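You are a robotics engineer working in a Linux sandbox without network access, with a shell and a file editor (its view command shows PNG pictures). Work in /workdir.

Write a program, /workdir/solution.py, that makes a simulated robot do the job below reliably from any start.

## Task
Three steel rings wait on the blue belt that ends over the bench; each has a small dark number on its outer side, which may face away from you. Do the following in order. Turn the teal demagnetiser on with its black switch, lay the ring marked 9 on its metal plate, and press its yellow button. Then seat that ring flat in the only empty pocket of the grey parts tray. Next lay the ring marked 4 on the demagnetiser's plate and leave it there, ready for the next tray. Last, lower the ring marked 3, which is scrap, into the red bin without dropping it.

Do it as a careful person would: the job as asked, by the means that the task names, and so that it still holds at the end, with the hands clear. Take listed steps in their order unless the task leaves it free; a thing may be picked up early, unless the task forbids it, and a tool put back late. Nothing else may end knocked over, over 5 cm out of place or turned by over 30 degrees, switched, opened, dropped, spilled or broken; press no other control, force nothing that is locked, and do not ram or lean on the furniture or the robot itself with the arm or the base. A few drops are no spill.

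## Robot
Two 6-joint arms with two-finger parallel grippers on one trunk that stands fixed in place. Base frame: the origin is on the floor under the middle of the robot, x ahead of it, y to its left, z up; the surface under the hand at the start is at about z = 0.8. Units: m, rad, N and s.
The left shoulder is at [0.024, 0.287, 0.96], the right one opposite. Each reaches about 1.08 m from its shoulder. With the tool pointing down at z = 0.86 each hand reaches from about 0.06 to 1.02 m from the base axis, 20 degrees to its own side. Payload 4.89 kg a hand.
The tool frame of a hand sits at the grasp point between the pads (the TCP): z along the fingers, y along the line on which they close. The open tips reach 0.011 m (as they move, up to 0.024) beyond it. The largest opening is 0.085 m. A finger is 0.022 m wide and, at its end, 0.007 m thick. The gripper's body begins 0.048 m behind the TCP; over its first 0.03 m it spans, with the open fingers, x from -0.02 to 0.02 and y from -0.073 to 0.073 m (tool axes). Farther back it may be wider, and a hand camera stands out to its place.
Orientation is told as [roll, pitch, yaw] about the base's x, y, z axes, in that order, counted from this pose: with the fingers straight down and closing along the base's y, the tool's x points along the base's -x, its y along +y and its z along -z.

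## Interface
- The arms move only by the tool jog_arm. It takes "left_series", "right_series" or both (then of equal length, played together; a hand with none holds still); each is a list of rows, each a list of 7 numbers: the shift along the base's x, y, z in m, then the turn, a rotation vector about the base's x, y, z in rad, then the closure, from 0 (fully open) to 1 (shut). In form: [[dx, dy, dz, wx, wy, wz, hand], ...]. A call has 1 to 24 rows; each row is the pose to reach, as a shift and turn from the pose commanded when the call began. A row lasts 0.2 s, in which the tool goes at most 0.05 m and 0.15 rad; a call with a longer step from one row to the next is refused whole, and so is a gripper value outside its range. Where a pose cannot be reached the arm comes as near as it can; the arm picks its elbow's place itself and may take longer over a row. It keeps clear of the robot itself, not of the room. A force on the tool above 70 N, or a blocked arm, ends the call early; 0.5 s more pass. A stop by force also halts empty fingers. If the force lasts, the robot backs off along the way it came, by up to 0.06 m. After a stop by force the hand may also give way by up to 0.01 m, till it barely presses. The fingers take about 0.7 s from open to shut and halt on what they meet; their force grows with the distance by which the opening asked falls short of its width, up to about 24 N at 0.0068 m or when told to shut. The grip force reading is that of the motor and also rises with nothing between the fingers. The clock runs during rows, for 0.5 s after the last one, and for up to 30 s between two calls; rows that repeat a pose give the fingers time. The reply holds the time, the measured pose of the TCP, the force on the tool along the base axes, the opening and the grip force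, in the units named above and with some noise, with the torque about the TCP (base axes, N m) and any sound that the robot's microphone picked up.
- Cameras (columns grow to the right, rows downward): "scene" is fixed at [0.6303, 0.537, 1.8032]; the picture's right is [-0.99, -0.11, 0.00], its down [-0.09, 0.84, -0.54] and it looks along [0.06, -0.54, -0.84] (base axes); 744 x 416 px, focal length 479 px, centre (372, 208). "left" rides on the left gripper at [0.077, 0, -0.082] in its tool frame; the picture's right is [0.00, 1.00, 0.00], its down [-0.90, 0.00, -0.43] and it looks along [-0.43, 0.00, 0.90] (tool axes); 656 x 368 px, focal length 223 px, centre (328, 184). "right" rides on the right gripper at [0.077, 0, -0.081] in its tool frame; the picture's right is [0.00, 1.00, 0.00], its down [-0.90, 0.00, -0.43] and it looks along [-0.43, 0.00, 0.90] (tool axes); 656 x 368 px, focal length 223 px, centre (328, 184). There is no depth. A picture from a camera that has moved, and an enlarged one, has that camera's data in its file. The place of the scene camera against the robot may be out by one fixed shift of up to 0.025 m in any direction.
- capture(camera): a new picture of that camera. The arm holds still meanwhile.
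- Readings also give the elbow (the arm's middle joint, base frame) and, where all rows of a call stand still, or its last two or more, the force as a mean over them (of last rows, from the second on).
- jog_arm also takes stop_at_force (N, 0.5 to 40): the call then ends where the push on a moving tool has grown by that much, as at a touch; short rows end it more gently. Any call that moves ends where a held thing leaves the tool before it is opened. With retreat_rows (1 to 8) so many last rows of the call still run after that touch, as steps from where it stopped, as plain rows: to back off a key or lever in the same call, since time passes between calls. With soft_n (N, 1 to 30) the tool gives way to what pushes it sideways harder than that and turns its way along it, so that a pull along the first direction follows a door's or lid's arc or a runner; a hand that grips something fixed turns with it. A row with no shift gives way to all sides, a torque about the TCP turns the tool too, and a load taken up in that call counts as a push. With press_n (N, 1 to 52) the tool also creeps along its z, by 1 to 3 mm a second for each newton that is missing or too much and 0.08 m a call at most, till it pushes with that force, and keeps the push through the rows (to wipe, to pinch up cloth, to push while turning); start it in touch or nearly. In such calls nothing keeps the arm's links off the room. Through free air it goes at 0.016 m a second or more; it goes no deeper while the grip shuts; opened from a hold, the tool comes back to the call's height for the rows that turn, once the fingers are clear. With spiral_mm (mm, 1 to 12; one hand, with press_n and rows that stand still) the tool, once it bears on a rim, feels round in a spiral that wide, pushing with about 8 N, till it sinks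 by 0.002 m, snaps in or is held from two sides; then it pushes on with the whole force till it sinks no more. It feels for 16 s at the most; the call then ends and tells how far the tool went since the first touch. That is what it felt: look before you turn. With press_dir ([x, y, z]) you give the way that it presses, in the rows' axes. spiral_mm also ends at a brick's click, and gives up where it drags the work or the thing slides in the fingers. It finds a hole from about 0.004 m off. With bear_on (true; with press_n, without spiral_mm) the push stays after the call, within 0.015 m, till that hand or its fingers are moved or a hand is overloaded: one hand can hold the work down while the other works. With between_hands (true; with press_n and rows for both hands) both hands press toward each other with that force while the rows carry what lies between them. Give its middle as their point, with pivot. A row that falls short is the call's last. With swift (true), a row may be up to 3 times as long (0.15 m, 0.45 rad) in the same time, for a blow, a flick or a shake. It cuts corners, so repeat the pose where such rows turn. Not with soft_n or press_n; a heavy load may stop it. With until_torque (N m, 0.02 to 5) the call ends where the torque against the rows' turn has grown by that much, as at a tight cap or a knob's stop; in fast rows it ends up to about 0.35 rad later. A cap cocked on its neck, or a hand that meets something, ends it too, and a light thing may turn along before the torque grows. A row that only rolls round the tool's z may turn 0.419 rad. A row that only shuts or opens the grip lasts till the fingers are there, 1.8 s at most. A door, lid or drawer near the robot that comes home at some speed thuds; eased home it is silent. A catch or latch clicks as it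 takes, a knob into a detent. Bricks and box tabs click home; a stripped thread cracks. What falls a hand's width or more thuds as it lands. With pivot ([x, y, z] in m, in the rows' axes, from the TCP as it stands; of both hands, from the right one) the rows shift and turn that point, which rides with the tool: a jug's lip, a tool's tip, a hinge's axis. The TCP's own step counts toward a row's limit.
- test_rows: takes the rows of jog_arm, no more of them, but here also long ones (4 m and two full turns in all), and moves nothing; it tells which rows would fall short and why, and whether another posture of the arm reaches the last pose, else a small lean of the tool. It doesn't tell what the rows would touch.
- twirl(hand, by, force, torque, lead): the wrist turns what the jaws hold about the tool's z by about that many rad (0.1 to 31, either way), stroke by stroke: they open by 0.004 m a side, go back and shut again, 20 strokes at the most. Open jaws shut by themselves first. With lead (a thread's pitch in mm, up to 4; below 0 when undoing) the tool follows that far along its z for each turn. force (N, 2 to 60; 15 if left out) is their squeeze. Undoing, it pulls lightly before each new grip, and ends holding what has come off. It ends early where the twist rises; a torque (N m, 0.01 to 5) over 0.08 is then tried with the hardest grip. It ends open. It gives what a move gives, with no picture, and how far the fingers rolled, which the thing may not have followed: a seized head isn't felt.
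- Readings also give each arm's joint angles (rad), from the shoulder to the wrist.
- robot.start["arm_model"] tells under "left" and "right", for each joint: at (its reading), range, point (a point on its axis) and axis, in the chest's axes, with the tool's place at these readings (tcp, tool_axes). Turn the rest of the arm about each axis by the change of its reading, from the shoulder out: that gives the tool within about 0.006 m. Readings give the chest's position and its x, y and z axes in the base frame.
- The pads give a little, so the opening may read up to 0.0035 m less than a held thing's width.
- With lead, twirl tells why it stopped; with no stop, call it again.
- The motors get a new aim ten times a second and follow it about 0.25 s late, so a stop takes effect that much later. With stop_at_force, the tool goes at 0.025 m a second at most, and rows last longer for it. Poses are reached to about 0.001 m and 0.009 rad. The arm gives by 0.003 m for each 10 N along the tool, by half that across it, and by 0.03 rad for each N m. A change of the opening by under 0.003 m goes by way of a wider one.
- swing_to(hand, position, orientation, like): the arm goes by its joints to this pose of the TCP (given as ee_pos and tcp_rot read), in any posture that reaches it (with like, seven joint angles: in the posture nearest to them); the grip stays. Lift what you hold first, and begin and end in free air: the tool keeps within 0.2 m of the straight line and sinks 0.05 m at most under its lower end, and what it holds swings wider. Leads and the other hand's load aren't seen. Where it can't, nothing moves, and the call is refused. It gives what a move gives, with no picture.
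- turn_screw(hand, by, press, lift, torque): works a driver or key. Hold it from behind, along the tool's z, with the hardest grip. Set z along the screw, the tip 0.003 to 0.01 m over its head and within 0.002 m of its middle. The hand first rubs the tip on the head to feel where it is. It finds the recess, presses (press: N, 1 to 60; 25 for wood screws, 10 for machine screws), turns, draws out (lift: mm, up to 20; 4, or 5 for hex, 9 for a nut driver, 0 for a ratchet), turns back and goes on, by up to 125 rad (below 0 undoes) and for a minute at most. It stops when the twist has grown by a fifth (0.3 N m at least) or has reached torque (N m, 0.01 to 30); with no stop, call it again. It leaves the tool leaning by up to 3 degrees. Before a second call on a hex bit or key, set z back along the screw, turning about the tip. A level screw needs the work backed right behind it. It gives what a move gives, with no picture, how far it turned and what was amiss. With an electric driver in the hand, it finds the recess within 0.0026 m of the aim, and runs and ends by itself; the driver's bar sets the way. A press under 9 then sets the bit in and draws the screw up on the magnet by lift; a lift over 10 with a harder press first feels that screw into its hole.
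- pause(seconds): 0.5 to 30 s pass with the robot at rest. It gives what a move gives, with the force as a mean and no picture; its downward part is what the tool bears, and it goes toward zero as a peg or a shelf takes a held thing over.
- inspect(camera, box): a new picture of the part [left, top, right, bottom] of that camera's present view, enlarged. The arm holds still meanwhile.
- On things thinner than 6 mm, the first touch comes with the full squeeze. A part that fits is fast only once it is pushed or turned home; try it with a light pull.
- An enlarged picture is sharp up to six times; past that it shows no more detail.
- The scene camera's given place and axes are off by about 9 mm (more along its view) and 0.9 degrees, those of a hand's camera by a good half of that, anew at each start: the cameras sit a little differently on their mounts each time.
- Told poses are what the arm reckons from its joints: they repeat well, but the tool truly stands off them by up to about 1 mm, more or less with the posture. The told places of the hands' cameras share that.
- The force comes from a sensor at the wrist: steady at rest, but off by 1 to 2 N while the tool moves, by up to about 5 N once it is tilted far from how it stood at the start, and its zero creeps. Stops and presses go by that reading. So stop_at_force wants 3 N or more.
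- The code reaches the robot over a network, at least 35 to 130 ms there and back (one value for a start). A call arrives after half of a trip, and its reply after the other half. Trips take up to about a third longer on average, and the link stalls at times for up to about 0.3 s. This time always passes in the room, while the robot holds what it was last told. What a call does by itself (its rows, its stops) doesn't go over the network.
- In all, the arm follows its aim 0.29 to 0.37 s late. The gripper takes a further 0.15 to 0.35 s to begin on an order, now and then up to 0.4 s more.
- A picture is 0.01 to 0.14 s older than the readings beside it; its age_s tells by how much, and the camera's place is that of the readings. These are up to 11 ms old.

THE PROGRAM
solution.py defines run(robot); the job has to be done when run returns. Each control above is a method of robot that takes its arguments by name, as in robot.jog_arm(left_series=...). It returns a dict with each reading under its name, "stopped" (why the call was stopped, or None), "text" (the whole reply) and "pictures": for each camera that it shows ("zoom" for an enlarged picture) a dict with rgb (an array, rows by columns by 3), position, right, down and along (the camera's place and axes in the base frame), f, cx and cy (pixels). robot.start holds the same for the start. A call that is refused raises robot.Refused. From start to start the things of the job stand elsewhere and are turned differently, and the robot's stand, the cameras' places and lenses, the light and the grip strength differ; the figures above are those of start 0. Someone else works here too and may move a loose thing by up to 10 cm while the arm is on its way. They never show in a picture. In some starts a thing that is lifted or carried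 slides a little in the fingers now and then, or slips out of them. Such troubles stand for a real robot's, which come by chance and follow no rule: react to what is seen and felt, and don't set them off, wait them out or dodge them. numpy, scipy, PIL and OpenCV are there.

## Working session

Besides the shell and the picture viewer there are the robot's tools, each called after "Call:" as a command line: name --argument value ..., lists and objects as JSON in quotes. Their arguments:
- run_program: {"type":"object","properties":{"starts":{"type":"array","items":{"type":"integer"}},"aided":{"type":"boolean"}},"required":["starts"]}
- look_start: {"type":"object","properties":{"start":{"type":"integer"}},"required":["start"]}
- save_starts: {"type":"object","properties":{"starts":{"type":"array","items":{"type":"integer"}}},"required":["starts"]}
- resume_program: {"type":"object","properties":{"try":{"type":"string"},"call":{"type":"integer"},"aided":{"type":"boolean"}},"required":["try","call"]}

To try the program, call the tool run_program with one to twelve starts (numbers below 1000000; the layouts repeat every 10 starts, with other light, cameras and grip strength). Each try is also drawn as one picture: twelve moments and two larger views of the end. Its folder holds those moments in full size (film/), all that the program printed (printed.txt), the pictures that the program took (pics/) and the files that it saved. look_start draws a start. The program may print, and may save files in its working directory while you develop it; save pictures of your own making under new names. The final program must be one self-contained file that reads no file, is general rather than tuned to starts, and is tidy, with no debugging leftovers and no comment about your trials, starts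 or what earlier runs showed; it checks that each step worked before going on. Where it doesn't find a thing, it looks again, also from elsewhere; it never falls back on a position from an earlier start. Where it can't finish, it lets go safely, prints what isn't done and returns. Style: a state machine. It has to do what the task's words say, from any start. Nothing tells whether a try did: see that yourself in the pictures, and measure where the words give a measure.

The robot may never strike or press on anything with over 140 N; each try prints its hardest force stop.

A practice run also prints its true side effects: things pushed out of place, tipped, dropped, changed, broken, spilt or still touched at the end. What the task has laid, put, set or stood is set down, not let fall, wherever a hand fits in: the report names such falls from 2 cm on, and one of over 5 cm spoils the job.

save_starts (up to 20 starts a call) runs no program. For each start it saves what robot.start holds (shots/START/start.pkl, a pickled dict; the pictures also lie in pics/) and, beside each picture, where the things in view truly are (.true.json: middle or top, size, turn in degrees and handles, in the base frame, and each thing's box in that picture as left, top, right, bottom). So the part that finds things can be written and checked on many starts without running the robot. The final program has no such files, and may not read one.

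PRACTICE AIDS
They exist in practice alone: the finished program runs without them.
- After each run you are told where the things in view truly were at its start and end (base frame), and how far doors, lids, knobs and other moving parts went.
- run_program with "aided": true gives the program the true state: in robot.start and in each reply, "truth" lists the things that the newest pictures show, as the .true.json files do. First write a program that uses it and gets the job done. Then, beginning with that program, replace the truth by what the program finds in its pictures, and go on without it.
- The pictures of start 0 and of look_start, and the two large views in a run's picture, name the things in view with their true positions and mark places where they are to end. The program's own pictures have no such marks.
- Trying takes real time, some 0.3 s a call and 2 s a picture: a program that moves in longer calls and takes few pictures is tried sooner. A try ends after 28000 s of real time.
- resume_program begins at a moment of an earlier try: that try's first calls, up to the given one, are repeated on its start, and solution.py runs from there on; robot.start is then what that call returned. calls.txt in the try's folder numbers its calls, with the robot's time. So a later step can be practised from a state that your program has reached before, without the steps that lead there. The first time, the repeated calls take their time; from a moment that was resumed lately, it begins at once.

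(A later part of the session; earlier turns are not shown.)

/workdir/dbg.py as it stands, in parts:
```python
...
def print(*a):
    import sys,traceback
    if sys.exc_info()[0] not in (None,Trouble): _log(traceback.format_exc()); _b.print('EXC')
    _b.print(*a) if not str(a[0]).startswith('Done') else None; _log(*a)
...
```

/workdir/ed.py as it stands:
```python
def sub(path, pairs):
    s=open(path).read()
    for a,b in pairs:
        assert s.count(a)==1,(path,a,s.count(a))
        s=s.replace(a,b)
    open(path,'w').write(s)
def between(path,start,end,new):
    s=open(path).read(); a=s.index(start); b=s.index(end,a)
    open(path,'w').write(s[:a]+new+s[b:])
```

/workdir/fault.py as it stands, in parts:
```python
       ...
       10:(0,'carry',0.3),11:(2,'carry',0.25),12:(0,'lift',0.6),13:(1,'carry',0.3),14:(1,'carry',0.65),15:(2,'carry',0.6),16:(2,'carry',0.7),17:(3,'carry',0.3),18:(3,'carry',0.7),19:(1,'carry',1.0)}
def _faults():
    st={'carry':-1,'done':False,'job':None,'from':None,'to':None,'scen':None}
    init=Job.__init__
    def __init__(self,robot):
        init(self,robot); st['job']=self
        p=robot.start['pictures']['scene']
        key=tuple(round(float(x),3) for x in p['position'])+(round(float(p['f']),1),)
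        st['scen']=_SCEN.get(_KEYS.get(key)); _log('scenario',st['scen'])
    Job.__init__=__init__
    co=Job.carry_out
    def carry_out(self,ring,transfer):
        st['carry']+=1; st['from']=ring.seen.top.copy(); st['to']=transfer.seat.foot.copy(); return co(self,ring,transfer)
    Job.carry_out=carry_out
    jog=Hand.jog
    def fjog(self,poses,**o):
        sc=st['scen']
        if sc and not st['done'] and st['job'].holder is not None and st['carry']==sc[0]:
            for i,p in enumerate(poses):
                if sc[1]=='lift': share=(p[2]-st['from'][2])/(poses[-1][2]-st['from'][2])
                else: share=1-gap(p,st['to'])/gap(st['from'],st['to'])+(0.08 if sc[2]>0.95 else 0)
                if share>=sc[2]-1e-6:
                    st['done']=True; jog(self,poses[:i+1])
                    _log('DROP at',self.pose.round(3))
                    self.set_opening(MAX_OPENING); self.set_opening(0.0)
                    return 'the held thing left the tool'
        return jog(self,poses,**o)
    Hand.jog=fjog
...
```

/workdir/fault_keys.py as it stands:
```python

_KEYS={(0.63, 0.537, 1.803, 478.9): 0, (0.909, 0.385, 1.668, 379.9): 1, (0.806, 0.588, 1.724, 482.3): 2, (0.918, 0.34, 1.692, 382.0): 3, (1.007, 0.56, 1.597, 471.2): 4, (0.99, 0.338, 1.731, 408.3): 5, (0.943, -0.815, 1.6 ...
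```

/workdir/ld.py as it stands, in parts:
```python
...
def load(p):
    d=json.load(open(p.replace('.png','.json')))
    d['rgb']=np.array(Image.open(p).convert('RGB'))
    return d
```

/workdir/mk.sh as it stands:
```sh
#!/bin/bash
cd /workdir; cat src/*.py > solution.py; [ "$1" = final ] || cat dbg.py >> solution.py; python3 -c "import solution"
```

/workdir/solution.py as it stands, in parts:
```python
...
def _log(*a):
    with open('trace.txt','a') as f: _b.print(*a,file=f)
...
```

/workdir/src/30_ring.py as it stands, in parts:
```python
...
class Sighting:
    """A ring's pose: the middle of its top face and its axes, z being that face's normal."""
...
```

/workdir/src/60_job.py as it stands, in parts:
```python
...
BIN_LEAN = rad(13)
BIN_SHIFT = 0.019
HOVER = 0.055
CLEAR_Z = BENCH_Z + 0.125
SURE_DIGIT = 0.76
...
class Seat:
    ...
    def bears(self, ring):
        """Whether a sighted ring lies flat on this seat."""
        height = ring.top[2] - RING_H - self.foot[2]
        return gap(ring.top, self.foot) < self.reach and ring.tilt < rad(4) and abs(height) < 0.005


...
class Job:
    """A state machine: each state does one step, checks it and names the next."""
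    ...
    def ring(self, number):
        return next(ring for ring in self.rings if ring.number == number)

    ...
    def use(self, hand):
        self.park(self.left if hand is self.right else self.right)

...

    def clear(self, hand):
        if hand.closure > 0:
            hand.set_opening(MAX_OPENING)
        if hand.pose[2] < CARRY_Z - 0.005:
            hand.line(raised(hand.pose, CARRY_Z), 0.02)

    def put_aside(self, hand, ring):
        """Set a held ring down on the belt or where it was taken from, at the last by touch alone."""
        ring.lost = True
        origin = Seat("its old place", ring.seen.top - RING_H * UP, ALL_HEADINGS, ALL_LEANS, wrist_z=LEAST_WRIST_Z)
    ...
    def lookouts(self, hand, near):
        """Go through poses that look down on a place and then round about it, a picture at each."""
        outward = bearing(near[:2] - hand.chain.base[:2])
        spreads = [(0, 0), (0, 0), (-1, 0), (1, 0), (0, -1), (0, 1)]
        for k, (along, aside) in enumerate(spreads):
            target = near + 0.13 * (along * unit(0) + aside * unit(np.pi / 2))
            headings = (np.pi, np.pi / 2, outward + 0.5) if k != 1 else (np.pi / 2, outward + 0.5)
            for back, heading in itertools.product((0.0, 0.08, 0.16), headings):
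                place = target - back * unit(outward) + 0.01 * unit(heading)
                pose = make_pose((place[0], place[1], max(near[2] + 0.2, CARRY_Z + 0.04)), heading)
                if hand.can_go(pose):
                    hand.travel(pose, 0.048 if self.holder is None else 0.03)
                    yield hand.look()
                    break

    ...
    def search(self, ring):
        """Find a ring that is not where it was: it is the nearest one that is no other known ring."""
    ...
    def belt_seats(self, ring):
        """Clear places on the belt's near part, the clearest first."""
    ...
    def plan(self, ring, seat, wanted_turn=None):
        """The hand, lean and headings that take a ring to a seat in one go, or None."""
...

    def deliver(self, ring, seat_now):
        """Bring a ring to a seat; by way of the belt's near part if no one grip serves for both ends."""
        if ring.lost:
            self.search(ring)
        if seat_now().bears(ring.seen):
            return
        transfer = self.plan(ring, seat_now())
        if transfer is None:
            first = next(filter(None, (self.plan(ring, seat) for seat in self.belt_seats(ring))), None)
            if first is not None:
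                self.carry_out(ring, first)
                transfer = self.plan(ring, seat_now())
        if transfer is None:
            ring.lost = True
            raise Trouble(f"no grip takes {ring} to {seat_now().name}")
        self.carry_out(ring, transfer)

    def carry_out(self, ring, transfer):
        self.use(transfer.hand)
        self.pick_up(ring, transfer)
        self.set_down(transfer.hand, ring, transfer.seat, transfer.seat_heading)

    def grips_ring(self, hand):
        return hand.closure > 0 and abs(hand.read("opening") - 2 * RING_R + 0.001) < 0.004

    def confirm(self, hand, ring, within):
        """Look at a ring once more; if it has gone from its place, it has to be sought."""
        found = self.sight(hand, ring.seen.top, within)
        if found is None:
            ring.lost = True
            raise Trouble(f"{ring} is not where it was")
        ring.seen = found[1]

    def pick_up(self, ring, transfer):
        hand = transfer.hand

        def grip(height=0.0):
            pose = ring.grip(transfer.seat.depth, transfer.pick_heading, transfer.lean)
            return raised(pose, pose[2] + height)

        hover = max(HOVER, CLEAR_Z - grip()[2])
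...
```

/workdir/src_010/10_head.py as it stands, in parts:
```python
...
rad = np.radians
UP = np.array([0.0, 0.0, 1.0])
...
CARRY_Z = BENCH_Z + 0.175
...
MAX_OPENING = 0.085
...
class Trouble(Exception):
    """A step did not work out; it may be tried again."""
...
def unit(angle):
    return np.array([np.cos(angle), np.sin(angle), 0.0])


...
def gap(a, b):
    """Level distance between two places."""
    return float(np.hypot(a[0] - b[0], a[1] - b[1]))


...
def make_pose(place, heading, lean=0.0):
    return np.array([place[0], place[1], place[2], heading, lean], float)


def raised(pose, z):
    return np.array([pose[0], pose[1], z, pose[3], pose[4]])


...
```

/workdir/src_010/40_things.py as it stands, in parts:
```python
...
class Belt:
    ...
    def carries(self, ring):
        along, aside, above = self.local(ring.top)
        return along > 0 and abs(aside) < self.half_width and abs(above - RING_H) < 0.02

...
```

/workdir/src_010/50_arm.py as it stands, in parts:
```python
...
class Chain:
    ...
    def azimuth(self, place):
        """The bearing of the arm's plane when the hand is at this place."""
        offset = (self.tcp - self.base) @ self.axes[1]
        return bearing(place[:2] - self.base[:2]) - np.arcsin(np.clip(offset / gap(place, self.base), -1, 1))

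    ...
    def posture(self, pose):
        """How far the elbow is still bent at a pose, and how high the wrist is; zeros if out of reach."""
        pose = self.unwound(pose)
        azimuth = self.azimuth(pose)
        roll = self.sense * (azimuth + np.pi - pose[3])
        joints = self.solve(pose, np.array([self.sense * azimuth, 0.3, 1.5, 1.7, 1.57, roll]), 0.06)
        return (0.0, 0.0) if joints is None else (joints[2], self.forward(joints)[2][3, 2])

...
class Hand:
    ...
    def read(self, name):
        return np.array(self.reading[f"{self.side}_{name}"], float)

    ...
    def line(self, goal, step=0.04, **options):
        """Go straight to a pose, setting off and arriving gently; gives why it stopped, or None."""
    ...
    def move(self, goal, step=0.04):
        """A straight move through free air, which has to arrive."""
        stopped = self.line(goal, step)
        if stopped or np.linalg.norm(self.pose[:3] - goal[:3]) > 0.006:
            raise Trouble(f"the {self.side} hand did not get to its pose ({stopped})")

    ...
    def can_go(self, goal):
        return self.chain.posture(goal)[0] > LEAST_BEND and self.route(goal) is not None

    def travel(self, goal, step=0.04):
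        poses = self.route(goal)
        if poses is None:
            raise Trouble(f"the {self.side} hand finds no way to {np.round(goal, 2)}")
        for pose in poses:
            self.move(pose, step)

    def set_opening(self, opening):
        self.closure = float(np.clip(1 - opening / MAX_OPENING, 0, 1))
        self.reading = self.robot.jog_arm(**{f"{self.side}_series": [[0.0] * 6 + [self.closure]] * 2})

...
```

```bash
cd /workdir && python3 - <<'E'
from ed import *
between('src/60_job.py','    def deliver(self','    def carry_out(','''    def deliver(self, ring, seat_now):
        """Bring a ring to a seat; by way of the belt's near part if no one grip serves for both ends."""
        if ring.lost:
            self.search(ring)
        if seat_now().bears(ring.seen):
            return
        transfer = self.plan(ring, seat_now())
        if transfer is None:
            first = next(filter(None, (self.plan(ring, seat) for seat in self.belt_seats(ring))), None)
            if first is not None:
                self.carry_out(ring, first)
            elif self.belt.carries(ring.seen) and gap(ring.seen.top, self.right.chain.base) > 1.0:
                self.draw_nearer(ring)
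            transfer = self.plan(ring, seat_now())
        if transfer is None:
            ring.lost = True
            raise Trouble(f"no grip takes {ring} to {seat_now().name}")
        self.carry_out(ring, transfer)

    def draw_nearer(self, ring):
        """Hook a ring that the jaws cannot reach with the shut fingertips, and slide it along the belt."""
        hand = self.right
        heading = hand.chain.azimuth(ring.seen.top)
        pull = -0.08 * unit(self.belt.heading)

        def hook():
            for short in (0.026, 0.035, 0.045):
                pose = make_pose(ring.seen.top - short * unit(heading) + 0.05 * UP, heading, HOOK_LEAN)
                if hand.can_go(pose):
                    return pose
            ring.lost = True
            raise Trouble(f"{ring} is out of reach")

        self.use(hand)
        hand.travel(hook(), 0.048)
        self.confirm(hand, ring, 0.012)
        hand.move(hook(), 0.02)
        hand.set_opening(0.0)
        hand.line(raised(hand.pose, ring.seen.top[2] + 0.013), 0.002, stop_at_force=8)
        hand.line(hand.pose + [*pull, 0, 0], 0.005, stop_at_force=25)
        ring.seen = Sighting(ring.seen.top + pull, ring.seen.axes)
        self.clear(hand)
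        self.confirm(hand, ring, 0.03)

''')
sub('src/60_job.py',[("BIN_SHIFT = 0.019\n","BIN_SHIFT = 0.019\nHOOK_LEAN = rad(57)\n"),
('''    def clear(self, hand):
        if hand.closure > 0:
            hand.set_opening(MAX_OPENING)
        if hand.pose[2] < CARRY_Z - 0.005:
            hand.line(raised(hand.pose, CARRY_Z), 0.02)
''','''    def clear(self, hand):
        """Lift a hand and open it; fingers that hold something open first."""
        if hand.closure > 0 and hand.read("opening") > 0.002:
            hand.set_opening(MAX_OPENING)
        if hand.pose[2] < CARRY_Z - 0.005:
            hand.line(raised(hand.pose, CARRY_Z), 0.02)
        if hand.closure > 0:
            hand.set_opening(MAX_OPENING)
'''),
("itertools.product((0.0, 0.08, 0.16), headings)","itertools.product((0.0, 0.08, 0.16, 0.24), headings)"),
])
E
./mk.sh; cat > an15.py <<'E'
import pickle,numpy as np, solution as S
S._log=lambda *a:None
class R: pass
r=R(); r.start=pickle.load(open('shots/2/start.pkl','rb')); j=S.Job(r); h=j.right
h.travel=lambda p,s=0:print('   ',p.round(2)); h.look=lambda:None
for x in (1.0,1.1,1.15,1.18):
    print(x, np.degrees(h.chain.azimuth(np.array([x,-0.283,0.9])))); list(j.lookouts(h,np.array([x,-0.283,0.906])))
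    for short in (0.026,0.035,0.045):
        top=np.array([x,-0.283,0.906]); hd=h.chain.azimuth(top)
        p=S.make_pose(top-short*S.unit(hd)+0.05*S.UP,hd,S.HOOK_LEAN); print('  hook',short,h.can_go(p),np.round(h.chain.posture(S.raised(p,0.919)),3))
E
python3 an15.py
```

```text
1.0 0.19488567778261373
    [ 0.83 -0.31  1.11  3.14  0.  ]
    [ 0.84 -0.3   1.11  1.57  0.  ]
    [ 0.86 -0.28  1.11  3.14  0.  ]
    [ 0.83 -0.44  1.11  3.14  0.  ]
    [ 0.83 -0.18  1.11  3.14  0.  ]
  hook 0.026 False [0. 0.]
  hook 0.035 False [0. 0.]
  hook 0.045 False [0. 0.]
1.1 0.17615640361900525
    [ 0.85 -0.31  1.11  3.14  0.  ]
    [ 0.86 -0.3   1.11  1.57  0.  ]
    [ 0.8  -0.3   1.11  3.14  0.  ]
    [ 0.85 -0.44  1.11  3.14  0.  ]
  hook 0.026 False [0. 0.]
  hook 0.035 False [0. 0.]
  hook 0.045 False [0. 0.]
1.15 0.1680796036941752
    [ 0.85 -0.3   1.11  3.14  0.  ]
  hook 0.026 False [0. 0.]
  hook 0.035 False [0. 0.]
  hook 0.045 False [0. 0.]
1.18 0.16357945521193337
    [ 0.8  -0.31  1.11  3.14  0.  ]
  hook 0.026 False [0. 0.]
  hook 0.035 False [0. 0.]
  hook 0.045 False [0. 0.]
```

```bash
cd /workdir && python3 - <<'E'
from ed import *
sub('src/60_job.py',[("itertools.product((0.0, 0.08, 0.16, 0.24), headings)","itertools.product(np.arange(0.0, 0.35, 0.08), headings)"),
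("heading = hand.chain.azimuth(ring.seen.top)\n","heading = hand.chain.azimuth(ring.seen.top) + rad(15)\n")])
E
./mk.sh; sed -i 's/hd=h.chain.azimuth(top)/hd=h.chain.azimuth(top)+np.radians(15)/' an15.py; python3 an15.py
cat > fault2.py <<'E'

_PUSH={2:1.135,12:1.15,0:1.125,10:1.14,4:1.13,14:1.165}
def _faults2():
    st={'to':None}
    init=Job.__init__
    def __init__(self,robot):
        init(self,robot)
        p=robot.start['pictures']['scene']
        key=tuple(round(float(x),3) for x in p['position'])+(round(float(p['f']),1),)
        st['to']=_PUSH.get(_KEYS.get(key)); _log('push to',st['to'])
    Job.__init__=__init__
    pu=Job.pick_up
    def pick_up(self,ring,transfer):
        if st['to']:
            h=self.right; top=ring.seen.top; hd=h.chain.azimuth(top)+rad(15); lean=rad(55)
            tip=0.026*unit(hd)
            a=make_pose(top-0.055*unit(0)-tip+0.004*UP,hd,lean)
            h.travel(raised(a,0.95)); h.set_opening(0.0); h.line(a,0.004,stop_at_force=8)
            h.line(a+[st['to']-top[0]+0.015,0,0,0,0],0.004,stop_at_force=20); st['to']=None
            h.line(h.pose-[0.02,0,0,0,0],0.01); self.clear(h); _log('PUSHED')
        return pu(self,ring,transfer)
    Job.pick_up=pick_up
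_faults2()
E
python3 - <<'E'
import re
s=open('/workdir/fault.py').read()
a=s.index('_SCEN='); b=s.index('def _faults')
s=s[:a]+"_SCEN={3:(0,'carry',0.55),6:(1,'carry',0.85),7:(2,'carry',0.45),9:(3,'carry',0.5),11:(2,'carry',0.25),13:(1,'carry',0.3)}\n"+s[b:]
open('/workdir/fault.py','w').write(s)
E
cat fault_keys.py fault.py fault2.py >> solution.py; python3 -c "import solution"
```

```text
1.0 0.19488567778261373
    [ 0.83 -0.31  1.11  3.14  0.  ]
    [ 0.84 -0.3   1.11  1.57  0.  ]
    [ 0.86 -0.28  1.11  3.14  0.  ]
    [ 0.8  -0.33  1.11  3.14  0.  ]
    [ 0.83 -0.44  1.11  3.14  0.  ]
    [ 0.83 -0.18  1.11  3.14  0.  ]
  hook 0.026 True [1.287 0.968]
  hook 0.035 True [1.324 0.969]
  hook 0.045 True [1.363 0.969]
1.1 0.17615640361900525
    [ 0.85 -0.31  1.11  3.14  0.  ]
    [ 0.86 -0.3   1.11  1.57  0.  ]
    [ 0.8  -0.3   1.11  3.14  0.  ]
    [ 0.85 -0.44  1.11  3.14  0.  ]
    [ 0.77 -0.19  1.11  3.14  0.  ]
  hook 0.026 True [0.784 0.968]
  hook 0.035 True [0.84  0.968]
  hook 0.045 True [0.899 0.968]
1.15 0.1680796036941752
    [ 0.82 -0.32  1.11  3.14  0.  ]
    [ 0.83 -0.31  1.11  1.57  0.  ]
    [ 0.85 -0.3   1.11  3.14  0.  ]
    [ 0.82 -0.45  1.11  3.14  0.  ]
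    [ 0.82 -0.19  1.11  3.14  0.  ]
  hook 0.026 True [0.336 0.968]
  hook 0.035 True [0.453 0.968]
  hook 0.045 True [0.55  0.968]
1.18 0.16357945521193337
    [ 0.85 -0.32  1.11  3.14  0.  ]
    [ 0.86 -0.31  1.11  1.57  0.  ]
    [ 0.8  -0.31  1.11  3.14  0.  ]
    [ 0.85 -0.45  1.11  3.14  0.  ]
  hook 0.026 False [0. 0.]
  hook 0.035 False [0. 0.]
  hook 0.045 False [0. 0.]
```

Call:
run_program --starts '[2,12,0,14,3,6,7,9]'

```text
start 2: the program ran to its end; ended at 358 s after 212 calls; force stops 0; side effects: none; picture: runs/012_start2/film.png
truly, at the start (base frame, m): demagnetiser switch middle [0.772, 0.28, 0.862], turned to 0.0 degrees (shut 0.0, open 60.0); steel ring middle [1.107, -0.283, 0.893], turned 177.0 degrees; demagnetiser plate top [0.77, 0.15, 0.85], turned -90.0 degrees; demagnetiser pulse button middle [0.718, 0.268, 0.856], slid to -0.0 (shut 0.0, open 0.004); third tray pocket top [0.509, 0.107, 0.805], turned -90.0 degrees; steel ring middle [0.679, -0.269, 0.893], turned -86.0 degrees; steel ring middle [0.504, -0.257, 0.893], turned -167.0 degrees; reject bin top [0.314, -0.358, 0.804], turned 170.0 degrees; steel ring middle [0.509, 0.2, 0.818], turned -90.0 degrees; steel ring middle [0.509, 0.293, 0.818], turned -90.0 degrees; steel ring middle [0.602, 0.2, 0.818], turned -22.0 degrees; steel ring middle [0.602, 0.293, 0.818], turned -39.0 degrees; parts tray middle [0.555, 0.2, 0.809], turned -90.0 degrees; steel ring middle [0.602, 0.107, 0.818], turned -90.0 degrees; bench scale tare button middle [0.474, 0.415, 0.819], slid to -0.0 (shut 0.0, open 0.002); bench scale middle [0.56, 0.47, 0.809], turned -90.0 degrees
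truly, at the end (base frame, m): demagnetiser switch middle [0.772, 0.28, 0.862], turned to 60.0 degrees (shut 0.0, open 60.0); steel ring middle [0.509, 0.106, 0.818], turned -97.0 degrees; demagnetiser plate top [0.77, 0.15, 0.85], turned -90.0 degrees; demagnetiser pulse button middle [0.718, 0.268, 0.856], slid to -0.0 (shut 0.0, open 0.004); third tray pocket top [0.509, 0.107, 0.805], turned -90.0 degrees; steel ring middle [0.769, 0.148, 0.863], turned -86.0 degrees; steel ring middle [0.297, -0.355, 0.817], turned -167.0 degrees; reject bin top [0.314, -0.358, 0.804], turned 170.0 degrees; bench scale middle [0.56, 0.47, 0.809], turned -90.0 degrees; steel ring middle [0.509, 0.293, 0.818], turned -90.0 degrees; reject bin middle [0.314, -0.358, 0.862], turned 170.0 degrees; steel ring middle [0.602, 0.293, 0.818], turned -39.0 degrees; height gauge lever middle [0.598, -0.743, 0.938], turned to -0.0 degrees (shut 0.0, open 60.0); steel ring middle [0.509, 0.2, 0.818], turned -90.0 degrees; steel ring middle [0.602, 0.2, 0.818], turned -22.0 degrees; parts tray middle [0.555, 0.2, 0.809], turned -90.0 degrees
truly, parts that move: demagnetiser switch turns from 0 (shut) to 60 (open) degrees: 0 at the start, 0 to 60 on the way, 60 at the end; demagnetiser pulse button slides from 0 (shut) to 4 (open) mm: -0 at the start, -0 to 3.5 on the way, -0 at the end; bench scale tare button slides from 0 (shut) to 2 (open) mm: -0 at the start, -0 to -0 on the way, -0 at the end; height gauge lever turns from 0 (shut) to 60 (open) degrees: -0 at the start, -0 to -0 on the way, -0 at the end; ramp roller turns from 0 (shut) to 360 (open) degrees: 0 at the start, 0 to 0 on the way, 0 at the end; ramp roller turns from 0 (shut) to 360 (open) degrees: 0 at the start, 0 to 0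 on the way, 0 at the end; ramp roller turns from 0 (shut) to 360 (open) degrees: 0 at the start, 0 to 0 on the way, 0 at the end; ramp roller turns from 0 (shut) to 360 (open) degrees: 0 at the start, 0 to 0 on the way, 0 at the end
lay_first_ring: ring 9 is not where it was
The job is done.

start 12: the program ran to its end; ended at 317 s after 192 calls; force stops 0; side effects: none; picture: runs/012_start12/film.png
truly, at the start (base frame, m): demagnetiser switch middle [0.772, 0.28, 0.862], turned to 0.0 degrees (shut 0.0, open 60.0); steel ring middle [1.107, -0.283, 0.893], turned 177.0 degrees; demagnetiser plate top [0.77, 0.15, 0.85], turned -90.0 degrees; demagnetiser pulse button middle [0.718, 0.268, 0.856], slid to -0.0 (shut 0.0, open 0.004); third tray pocket top [0.509, 0.107, 0.805], turned -90.0 degrees; steel ring middle [0.679, -0.269, 0.893], turned -86.0 degrees; steel ring middle [0.504, -0.257, 0.893], turned -167.0 degrees; steel ring middle [0.509, 0.2, 0.818], turned -90.0 degrees; steel ring middle [0.602, 0.2, 0.818], turned -22.0 degrees; parts tray middle [0.555, 0.2, 0.809], turned -90.0 degrees; steel ring middle [0.509, 0.293, 0.818], turned -90.0 degrees; steel ring middle [0.602, 0.107, 0.818], turned -90.0 degrees; steel ring middle [0.602, 0.293, 0.818], turned -39.0 degrees; bench scale tare button middle [0.474, 0.415, 0.819], slid to -0.0 (shut 0.0, open 0.002); reject bin middle [0.314, -0.358, 0.862], turned 170.0 degrees
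truly, at the end (base frame, m): demagnetiser switch middle [0.772, 0.28, 0.862], turned to 60.0 degrees (shut 0.0, open 60.0); steel ring middle [0.509, 0.107, 0.818], turned -113.0 degrees; demagnetiser plate top [0.77, 0.15, 0.85], turned -90.0 degrees; demagnetiser pulse button middle [0.718, 0.268, 0.856], slid to -0.0 (shut 0.0, open 0.004); third tray pocket top [0.509, 0.107, 0.805], turned -90.0 degrees; steel ring middle [0.771, 0.15, 0.863], turned -86.0 degrees; steel ring middle [0.296, -0.356, 0.817], turned -167.0 degrees; bench scale middle [0.56, 0.47, 0.809], turned -90.0 degrees; steel ring middle [0.509, 0.293, 0.818], turned -90.0 degrees; reject bin middle [0.314, -0.358, 0.862], turned 170.0 degrees; steel ring middle [0.602, 0.293, 0.818], turned -39.0 degrees; height gauge lever middle [0.598, -0.743, 0.938], turned to -0.0 degrees (shut 0.0, open 60.0); steel ring middle [0.509, 0.2, 0.818], turned -90.0 degrees; steel ring middle [0.602, 0.2, 0.818], turned -22.0 degrees; parts tray middle [0.555, 0.2, 0.809], turned -90.0 degrees; spray bottle trigger middle [0.833, 0.645, 1.025], turned to -0.0 degrees (shut 0.0, open 20.0)
truly, parts that move: demagnetiser switch turns from 0 (shut) to 60 (open) degrees: 0 at the start, 0 to 60 on the way, 60 at the end; demagnetiser pulse button slides from 0 (shut) to 4 (open) mm: -0 at the start, -0 to 3.5 on the way, -0 at the end; bench scale tare button slides from 0 (shut) to 2 (open) mm: -0 at the start, -0 to -0 on the way, -0 at the end; height gauge lever turns from 0 (shut) to 60 (open) degrees: -0 at the start, -0 to -0 on the way, -0 at the end; spray bottle trigger turns from 0 (shut) to 20 (open) degrees: -0 at the start, -0 to -0 on the way, -0 at the end; ramp roller turns from 0 (shut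) to 360 (open) degrees: 0 at the start, 0 to 0 on the way, 0 at the end; ramp roller turns from 0 (shut) to 360 (open) degrees: 0 at the start, 0 to 0 on the way, 0 at the end; ramp roller turns from 0 (shut) to 360 (open) degrees: 0 at the start, 0 to 0 on the way, 0 at the end
The job is done.

start 0: the program ran to its end; ended at 355 s after 220 calls; force stops 0; side effects: none; picture: runs/012_start0/film.png
truly, at the start (base frame, m): demagnetiser switch middle [0.822, 0.33, 0.862], turned to 0.0 degrees (shut 0.0, open 60.0); steel ring middle [1.081, -0.205, 0.893], turned 83.0 degrees; demagnetiser plate top [0.82, 0.2, 0.85], turned -90.0 degrees; demagnetiser pulse button middle [0.768, 0.318, 0.856], slid to -0.0 (shut 0.0, open 0.004); third tray pocket top [0.559, 0.157, 0.805], turned -90.0 degrees; steel ring middle [0.745, -0.216, 0.893], turned 111.0 degrees; steel ring middle [0.581, -0.218, 0.893], turned 106.0 degrees; reject bin top [0.323, -0.296, 0.804], turned -154.0 degrees; reject bin middle [0.323, -0.296, 0.862], turned -154.0 degrees; steel ring middle [0.559, 0.25, 0.818], turned -90.0 degrees
truly, at the end (base frame, m): demagnetiser switch middle [0.822, 0.33, 0.862], turned to 60.0 degrees (shut 0.0, open 60.0); steel ring middle [0.559, 0.158, 0.818], turned 153.0 degrees; demagnetiser plate top [0.82, 0.2, 0.85], turned -90.0 degrees; demagnetiser pulse button middle [0.768, 0.318, 0.856], slid to -0.0 (shut 0.0, open 0.004); third tray pocket top [0.559, 0.157, 0.805], turned -90.0 degrees; steel ring middle [0.821, 0.201, 0.863], turned 111.0 degrees; steel ring middle [0.308, -0.302, 0.817], turned 108.0 degrees; reject bin top [0.323, -0.296, 0.804], turned -154.0 degrees; steel ring middle [0.559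, 0.343, 0.818], turned -90.0 degrees; bench scale middle [0.61, 0.52, 0.809], turned -90.0 degrees; reject bin middle [0.323, -0.296, 0.862], turned -154.0 degrees; steel ring middle [0.652, 0.343, 0.818], turned -39.0 degrees; height gauge lever middle [0.648, -0.693, 0.938], turned to -0.0 degrees (shut 0.0, open 60.0); steel ring middle [0.559, 0.25, 0.818], turned -90.0 degrees; parts tray middle [0.605, 0.25, 0.809], turned -90.0 degrees; steel ring middle [0.652, 0.25, 0.818], turned -22.0 degrees
truly, parts that move: demagnetiser switch turns from 0 (shut) to 60 (open) degrees: 0 at the start, 0 to 60 on the way, 60 at the end; demagnetiser pulse button slides from 0 (shut) to 4 (open) mm: -0 at the start, -0 to 3.5 on the way, -0 at the end; height gauge lever turns from 0 (shut) to 60 (open) degrees: -0 at the start, -0 to -0 on the way, -0 at the end; gauge platen slides from 0 (shut) to 55 (open) mm: -0 at the start, -0 to -0 on the way, -0 at the end; height gauge zero button slides from 0 (shut) to 4 (open) mm: -0 at the start, -0 to -0 on the way, -0 at the end; bench scale tare button slides from 0 (shut) to 2 (open) mm: -0 at the start, -0 to -0 on the way, -0 at the end; ramp roller turns from 0 (shut) to 360 (open) degrees: 0 at the start, 0 to 0 on the way, 0 at the end; ramp roller turns from 0 (shut) to 360 (open) degrees: 0 at the start, 0 to 0 on the way, 0 at the end
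lay_first_ring: ring 9 is not where it was
The job is done.

start 14: the program ran to its end; ended at 346 s after 206 calls; force stops 0; side effects: none; picture: runs/012_start14/film.png
truly, at the start (base frame, m): demagnetiser switch middle [0.822, 0.23, 0.862], turned to 0.0 degrees (shut 0.0, open 60.0); steel ring middle [1.05, -0.312, 0.893], turned 53.0 degrees; demagnetiser plate top [0.82, 0.1, 0.85], turned -90.0 degrees; demagnetiser pulse button middle [0.768, 0.218, 0.856], slid to -0.0 (shut 0.0, open 0.004); third tray pocket top [0.559, 0.057, 0.805], turned -90.0 degrees; steel ring middle [0.78, -0.314, 0.893], turned -98.0 degrees; steel ring middle [0.561, -0.291, 0.893], turned -56.0 degrees; reject bin top [0.336, -0.42, 0.804], turned -134.0 degrees; steel ring middle [0.559, 0.15, 0.818], turned -90.0 degrees; steel ring middle [0.559, 0.243, 0.818], turned -90.0 degrees; steel ring middle [0.652, 0.15, 0.818], turned -22.0 degrees; parts tray middle [0.605, 0.15, 0.809], turned -90.0 degrees; steel ring middle [0.652, 0.243, 0.818], turned -39.0 degrees; steel ring middle [0.652, 0.057, 0.818], turned -90.0 degrees; bench scale tare button middle [0.524, 0.365, 0.819], slid to -0.0 (shut 0.0, open 0.002); reject bin middle [0.336, -0.42, 0.862], turned -134.0 degrees
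truly, at the end (base frame, m): demagnetiser switch middle [0.822, 0.23, 0.862], turned to 60.0 degrees (shut 0.0, open 60.0); steel ring middle [0.56, 0.057, 0.818], turned 59.0 degrees; demagnetiser plate top [0.82, 0.1, 0.85], turned -90.0 degrees; demagnetiser pulse button middle [0.768, 0.218, 0.856], slid to -0.0 (shut 0.0, open 0.004); third tray pocket top [0.559, 0.057, 0.805], turned -90.0 degrees; steel ring middle [0.821, 0.1, 0.863], turned -98.0 degrees; steel ring middle [0.322, -0.434, 0.817], turned -159.0 degrees; reject bin top [0.336, -0.42, 0.804], turned -134.0 degrees; bench scale tare button middle [0.524, 0.365, 0.819], slid to -0.0 (shut 0.0, open 0.002); reject bin middle [0.336, -0.42, 0.862], turned -134.0 degrees; bench scale middle [0.61, 0.42, 0.809], turned -90.0 degrees; steel ring middle [0.559, 0.243, 0.818], turned -90.0 degrees; steel ring middle [0.652, 0.243, 0.818], turned -39.0 degrees; steel ring middle [0.559, 0.15, 0.818], turned -90.0 degrees
truly, parts that move: demagnetiser switch turns from 0 (shut) to 60 (open) degrees: 0 at the start, 0 to 60 on the way, 60 at the end; demagnetiser pulse button slides from 0 (shut) to 4 (open) mm: -0 at the start, -0 to 3.4 on the way, -0 at the end; bench scale tare button slides from 0 (shut) to 2 (open) mm: -0 at the start, -0 to -0 on the way, -0 at the end; ramp roller turns from 0 (shut) to 360 (open) degrees: 0 at the start, 0 to 0 on the way, 0 at the end; ramp roller turns from 0 (shut) to 360 (open) degrees: 0 at the start, 0 to 0 on the way, 0 at the end; ramp roller turns from 0 (shut) to 360 (open) degrees: 0 at the start, 0 to 0 on the way, 0 at the end; ramp roller turns from 0 (shut) to 360 (open) degrees: 0 at the start, 0 to 0 on the way, 0 at the end; ramp roller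 turns from 0 (shut) to 360 (open) degrees: 0 at the start, 0 to 0 on the way, 0 at the end
lay_first_ring: ring 9 is not where it was
The job is done.

start 3: the program ran to its end; ended at 1695 s after 429 calls; force stops 0; side effects: none; picture: runs/012_start3/film.png
truly, at the start (base frame, m): demagnetiser switch middle [0.822, 0.23, 0.862], turned to 0.0 degrees (shut 0.0, open 60.0); steel ring middle [0.862, -0.298, 0.893], turned -127.0 degrees; demagnetiser plate top [0.82, 0.1, 0.85], turned -90.0 degrees; demagnetiser pulse button middle [0.768, 0.218, 0.856], slid to -0.0 (shut 0.0, open 0.004); third tray pocket top [0.559, 0.057, 0.805], turned -90.0 degrees; steel ring middle [0.73, -0.294, 0.893], turned 31.0 degrees; steel ring middle [0.57, -0.285, 0.893], turned 101.0 degrees; reject bin top [0.331, -0.288, 0.804], turned 165.0 degrees; steel ring middle [0.559, 0.15, 0.818], turned -90.0 degrees; steel ring middle [0.559, 0.243, 0.818], turned -90.0 degrees; steel ring middle [0.652, 0.15, 0.818], turned -22.0 degrees; parts tray middle [0.605, 0.15, 0.809], turned -90.0 degrees; steel ring middle [0.652, 0.243, 0.818], turned -39.0 degrees; steel ring middle [0.652, 0.057, 0.818], turned -90.0 degrees; bench scale tare button middle [0.524, 0.365, 0.819], slid to -0.0 (shut 0.0, open 0.002); reject bin middle [0.331, -0.288, 0.862], turned 165.0 degrees
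truly, at the end (base frame, m): demagnetiser switch middle [0.822, 0.23, 0.862], turned to 60.0 degrees (shut 0.0, open 60.0); steel ring middle [0.839, -0.108, 0.92], turned 166.0 degrees; demagnetiser plate top [0.82, 0.1, 0.85], turned -90.0 degrees; demagnetiser pulse button middle [0.768, 0.218, 0.856], slid to -0.0 (shut 0.0, open 0.004); third tray pocket top [0.559, 0.057, 0.805], turned -90.0 degrees; steel ring middle [0.73, -0.294, 0.893], turned 31.0 degrees; steel ring middle [0.57, -0.285, 0.893], turned 101.0 degrees; reject bin top [0.331, -0.288, 0.804], turned 165.0 degrees; bench scale tare button middle [0.524, 0.365, 0.819], slid to -0.0 (shut 0.0, open 0.002); bench scale middle [0.61, 0.42, 0.809], turned -90.0 degrees; reject bin middle [0.331, -0.288, 0.862], turned 165.0 degrees; steel ring middle [0.559, 0.243, 0.818], turned -90.0 degrees; steel ring middle [0.652, 0.243, 0.818], turned -39.0 degrees; steel ring middle [0.559, 0.15, 0.818], turned -90.0 degrees
truly, parts that move: demagnetiser switch turns from 0 (shut) to 60 (open) degrees: 0 at the start, 0 to 60 on the way, 60 at the end; demagnetiser pulse button slides from 0 (shut) to 4 (open) mm: -0 at the start, -0 to -0 on the way, -0 at the end; bench scale tare button slides from 0 (shut) to 2 (open) mm: -0 at the start, -0 to -0 on the way, -0 at the end; ramp roller turns from 0 (shut) to 360 (open) degrees: 0 at the start, 0 to 0 on the way, 0 at the end; ramp roller turns from 0 (shut) to 360 (open) degrees: 0 at the start, 0 to 0 on the way, 0 at the end; ramp roller turns from 0 (shut) to 360 (open) degrees: 0 at the start, 0 to 0 on the way, 0 at the end; ramp roller turns from 0 (shut) to 360 (open) degrees: 0 at the start, 0 to 0 on the way, 0 at the end; ramp roller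 turns from 0 (shut) to 360 (open) degrees: 0 at the start, 0 to 0 on the way, 0 at the end
lay_first_ring: the right hand did not get to its pose (the held thing left the tool)
lay_first_ring: ring 9 was not found again
lay_first_ring: ring 9 was not found again
lay_first_ring: ring 9 was not found again
lay_first_ring: ring 9 was not found again
lay_first_ring: ring 9 was not found again
lay_first_ring: ring 9 was not found again
lay_first_ring: ring 9 was not found again
Not done: lay ring 9 on the plate; press the yellow button; seat ring 9 in the tray; lay ring 4 on the plate; lower ring 3 into the bin

start 6: the program ran to its end; ended at 362 s after 229 calls; force stops 0; side effects: ring was dropped, not set down; picture: runs/012_start6/film.png
truly, at the start (base frame, m): demagnetiser switch middle [0.822, 0.28, 0.862], turned to 0.0 degrees (shut 0.0, open 60.0); steel ring middle [1.032, -0.273, 0.893], turned -2.0 degrees; demagnetiser plate top [0.82, 0.15, 0.85], turned -90.0 degrees; demagnetiser pulse button middle [0.768, 0.268, 0.856], slid to -0.0 (shut 0.0, open 0.004); third tray pocket top [0.559, 0.107, 0.805], turned -90.0 degrees; steel ring middle [0.793, -0.256, 0.893], turned 120.0 degrees; steel ring middle [0.576, -0.253, 0.893], turned 77.0 degrees; reject bin top [0.331, -0.436, 0.804], turned 82.0 degrees; steel ring middle [0.559, 0.293, 0.818], turned -90.0 degrees; steel ring middle [0.559, 0.2, 0.818], turned -90.0 degrees; steel ring middle [0.652, 0.293, 0.818], turned -39.0 degrees; steel ring middle [0.652, 0.2, 0.818], turned -22.0 degrees; parts tray middle [0.605, 0.2, 0.809], turned -90.0 degrees; bench scale tare button middle [0.524, 0.415, 0.819], slid to -0.0 (shut 0.0, open 0.002); steel ring middle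 [0.652, 0.107, 0.818], turned -90.0 degrees; bench scale middle [0.61, 0.47, 0.809], turned -90.0 degrees
truly, at the end (base frame, m): demagnetiser switch middle [0.822, 0.28, 0.862], turned to 60.0 degrees (shut 0.0, open 60.0); steel ring middle [0.56, 0.107, 0.818], turned 6.0 degrees; demagnetiser plate top [0.82, 0.15, 0.85], turned -90.0 degrees; demagnetiser pulse button middle [0.768, 0.268, 0.856], slid to -0.0 (shut 0.0, open 0.004); third tray pocket top [0.559, 0.107, 0.805], turned -90.0 degrees; steel ring middle [0.822, 0.151, 0.863], turned 121.0 degrees; steel ring middle [0.328, -0.455, 0.817], turned 99.0 degrees; reject bin top [0.331, -0.436, 0.804], turned 82.0 degrees; reject bin middle [0.331, -0.436, 0.862], turned 82.0 degrees; bench scale middle [0.61, 0.47, 0.809], turned -90.0 degrees; steel ring middle [0.559, 0.293, 0.818], turned -90.0 degrees; steel ring middle [0.652, 0.293, 0.818], turned -39.0 degrees; steel ring middle [0.559, 0.2, 0.818], turned -90.0 degrees; height gauge lever middle [0.648, -0.743, 0.938], turned to -0.0 degrees (shut 0.0, open 60.0); parts tray middle [0.605, 0.2, 0.809], turned -90.0 degrees; steel ring middle [0.652, 0.2, 0.818], turned -22.0 degrees
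truly, parts that move: demagnetiser switch turns from 0 (shut) to 60 (open) degrees: 0 at the start, 0 to 60 on the way, 60 at the end; demagnetiser pulse button slides from 0 (shut) to 4 (open) mm: -0 at the start, -0 to 3.4 on the way, -0 at the end; bench scale tare button slides from 0 (shut) to 2 (open) mm: -0 at the start, -0 to -0 on the way, -0 at the end; spray bottle trigger turns from 0 (shut) to 20 (open) degrees: -0 at the start, -0 to -0 on the way, -0 at the end; height gauge lever turns from 0 (shut) to 60 (open) degrees: -0 at the start, -0 to -0 on the way, -0 at the end; ramp roller turns from 0 (shut) to 360 (open) degrees: 0 at the start, 0 to 0 on the way, 0 at the end; ramp roller turns from 0 (shut) to 360 (open) degrees: 0 at the start, 0 to 0 on the way, 0 at the end; ramp roller turns from 0 (shut) to 360 (open) degrees: 0 at the start, 0 to 0 on the way, 0 at the end
seat_first_ring: the left hand did not get to its pose (the held thing left the tool)
seat_first_ring: ring 9 is not where it was
The job is done.

start 7: the program ran to its end; ended at 466 s after 242 calls; force stops 0; side effects: none; picture: runs/012_start7/film.png
truly, at the start (base frame, m): demagnetiser switch middle [0.822, 0.23, 0.862], turned to 0.0 degrees (shut 0.0, open 60.0); steel ring middle [0.896, -0.308, 0.893], turned -161.0 degrees; demagnetiser plate top [0.82, 0.1, 0.85], turned -90.0 degrees; demagnetiser pulse button middle [0.768, 0.218, 0.856], slid to -0.0 (shut 0.0, open 0.004); third tray pocket top [0.559, 0.057, 0.805], turned -90.0 degrees; steel ring middle [0.693, -0.319, 0.893], turned 118.0 degrees; steel ring middle [0.569, -0.331, 0.893], turned 5.0 degrees; reject bin top [0.329, -0.126, 0.804], turned 65.0 degrees;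 steel ring middle [0.559, 0.243, 0.818], turned -90.0 degrees; steel ring middle [0.559, 0.15, 0.818], turned -90.0 degrees; steel ring middle [0.652, 0.243, 0.818], turned -39.0 degrees; parts tray middle [0.605, 0.15, 0.809], turned -90.0 degrees; steel ring middle [0.652, 0.15, 0.818], turned -22.0 degrees; bench scale tare button middle [0.524, 0.365, 0.819], slid to -0.0 (shut 0.0, open 0.002); steel ring middle [0.652, 0.057, 0.818], turned -90.0 degrees; reject bin middle [0.329, -0.126, 0.862], turned 65.0 degrees
truly, at the end (base frame, m): demagnetiser switch middle [0.822, 0.23, 0.862], turned to 60.0 degrees (shut 0.0, open 60.0); steel ring middle [0.559, 0.056, 0.818], turned -161.0 degrees; demagnetiser plate top [0.82, 0.1, 0.85], turned -90.0 degrees; demagnetiser pulse button middle [0.768, 0.218, 0.856], slid to -0.0 (shut 0.0, open 0.004); third tray pocket top [0.559, 0.057, 0.805], turned -90.0 degrees; steel ring middle [0.756, -0.098, 0.902], turned 118.0 degrees; steel ring middle [0.569, -0.331, 0.893], turned 5.0 degrees; reject bin top [0.329, -0.126, 0.804], turned 65.0 degrees; bench scale tare button middle [0.524, 0.365, 0.819], slid to -0.0 (shut 0.0, open 0.002); bench scale middle [0.61, 0.42, 0.809], turned -90.0 degrees; steel ring middle [0.559, 0.243, 0.818], turned -90.0 degrees; steel ring middle [0.652, 0.243, 0.818], turned -39.0 degrees; steel ring middle [0.559, 0.15, 0.818], turned -90.0 degrees
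truly, parts that move: demagnetiser switch turns from 0 (shut) to 60 (open) degrees: 0 at the start, 0 to 60 on the way, 60 at the end; demagnetiser pulse button slides from 0 (shut) to 4 (open) mm: -0 at the start, -0 to 3.6 on the way, -0 at the end; bench scale tare button slides from 0 (shut) to 2 (open) mm: -0 at the start, -0 to -0 on the way, -0 at the end; ramp roller turns from 0 (shut) to 360 (open) degrees: 0 at the start, 0 to 0 on the way, 0 at the end; ramp roller turns from 0 (shut) to 360 (open) degrees: 0 at the start, 0 to 0 on the way, 0 at the end; ramp roller turns from 0 (shut) to 360 (open) degrees: 0 at the start, 0 to 0 on the way, 0 at the end; ramp roller turns from 0 (shut) to 360 (open) degrees: 0 at the start, 0 to 0 on the way, 0 at the end; ramp roller turns from 0 (shut) to 360 (open) degrees: 0 at the start, 0 to 0 on the way, 0 at the end
lay_second_ring: the right hand did not get to its pose (the held thing left the tool)
lay_second_ring: ring 4 is not where it was
lay_second_ring: ring 4 is not where it was
lay_second_ring: ring 4 is not where it was
lay_second_ring: ring 4 is not where it was
lay_second_ring: ring 4 is not where it was
lay_second_ring: ring 4 is not where it was
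lay_second_ring: ring 4 is not where it was
Not done: lay ring 4 on the plate; lower ring 3 into the bin

start 9: the program ran to its end; ended at 337 s after 220 calls; force stops 0; side effects: none; picture: runs/012_start9/film.png
truly, at the start (base frame, m): demagnetiser switch middle [0.872, 0.28, 0.862], turned to 0.0 degrees (shut 0.0, open 60.0); steel ring middle [0.882, -0.241, 0.893], turned 104.0 degrees; demagnetiser plate top [0.87, 0.15, 0.85], turned -90.0 degrees; demagnetiser pulse button middle [0.818, 0.268, 0.856], slid to -0.0 (shut 0.0, open 0.004); third tray pocket top [0.609, 0.107, 0.805], turned -90.0 degrees; steel ring middle [0.745, -0.26, 0.893], turned -65.0 degrees; steel ring middle [0.657, -0.26, 0.893], turned -20.0 degrees; reject bin top [0.438, -0.181, 0.804], turned -19.0 degrees; reject bin middle [0.438, -0.181, 0.862], turned -19.0 degrees; steel ring middle [0.609, 0.293, 0.818], turned -90.0 degrees; steel ring middle [0.609, 0.2, 0.818], turned -90.0 degrees
truly, at the end (base frame, m): demagnetiser switch middle [0.872, 0.28, 0.862], turned to 60.0 degrees (shut 0.0, open 60.0); steel ring middle [0.609, 0.107, 0.818], turned 104.0 degrees; demagnetiser plate top [0.87, 0.15, 0.85], turned -90.0 degrees; demagnetiser pulse button middle [0.818, 0.268, 0.856], slid to -0.0 (shut 0.0, open 0.004); third tray pocket top [0.609, 0.107, 0.805], turned -90.0 degrees; steel ring middle [0.871, 0.151, 0.863], turned -65.0 degrees; steel ring middle [0.42, -0.175, 0.817], turned 36.0 degrees; reject bin top [0.438, -0.181, 0.804], turned -19.0 degrees; bench scale tare button middle [0.574, 0.415, 0.819], slid to -0.0 (shut 0.0, open 0.002); steel ring middle [0.609, 0.293, 0.818], turned -90.0 degrees; bench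 scale middle [0.66, 0.47, 0.809], turned -90.0 degrees; reject bin middle [0.438, -0.181, 0.862], turned -19.0 degrees; steel ring middle [0.702, 0.293, 0.818], turned -39.0 degrees; steel ring middle [0.609, 0.2, 0.818], turned -90.0 degrees; height gauge lever middle [0.698, -0.743, 0.938], turned to -0.0 degrees (shut 0.0, open 60.0); parts tray middle [0.655, 0.2, 0.809], turned -90.0 degrees
truly, parts that move: demagnetiser switch turns from 0 (shut) to 60 (open) degrees: 0 at the start, 0 to 60 on the way, 60 at the end; demagnetiser pulse button slides from 0 (shut) to 4 (open) mm: -0 at the start, -0 to 3.4 on the way, -0 at the end; height gauge lever turns from 0 (shut) to 60 (open) degrees: -0 at the start, -0 to -0 on the way, -0 at the end; bench scale tare button slides from 0 (shut) to 2 (open) mm: -0 at the start, -0 to -0 on the way, -0 at the end; gauge block drawer slides from 0 (shut) to 360 (open) mm: 0 at the start, 0 to 0 on the way, 0 at the end; ramp roller turns from 0 (shut) to 360 (open) degrees: 0 at the start, 0 to 0 on the way, 0 at the end; ramp roller turns from 0 (shut) to 360 (open) degrees: 0 at the start, 0 to 0 on the way, 0 at the end; ramp roller turns from 0 (shut) to 360 (open) degrees: 0 at the start, 0 to 0 on the way, 0 at the end
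scrap_third_ring: the right hand did not get to its pose (the held thing left the tool)
The job is done.
```

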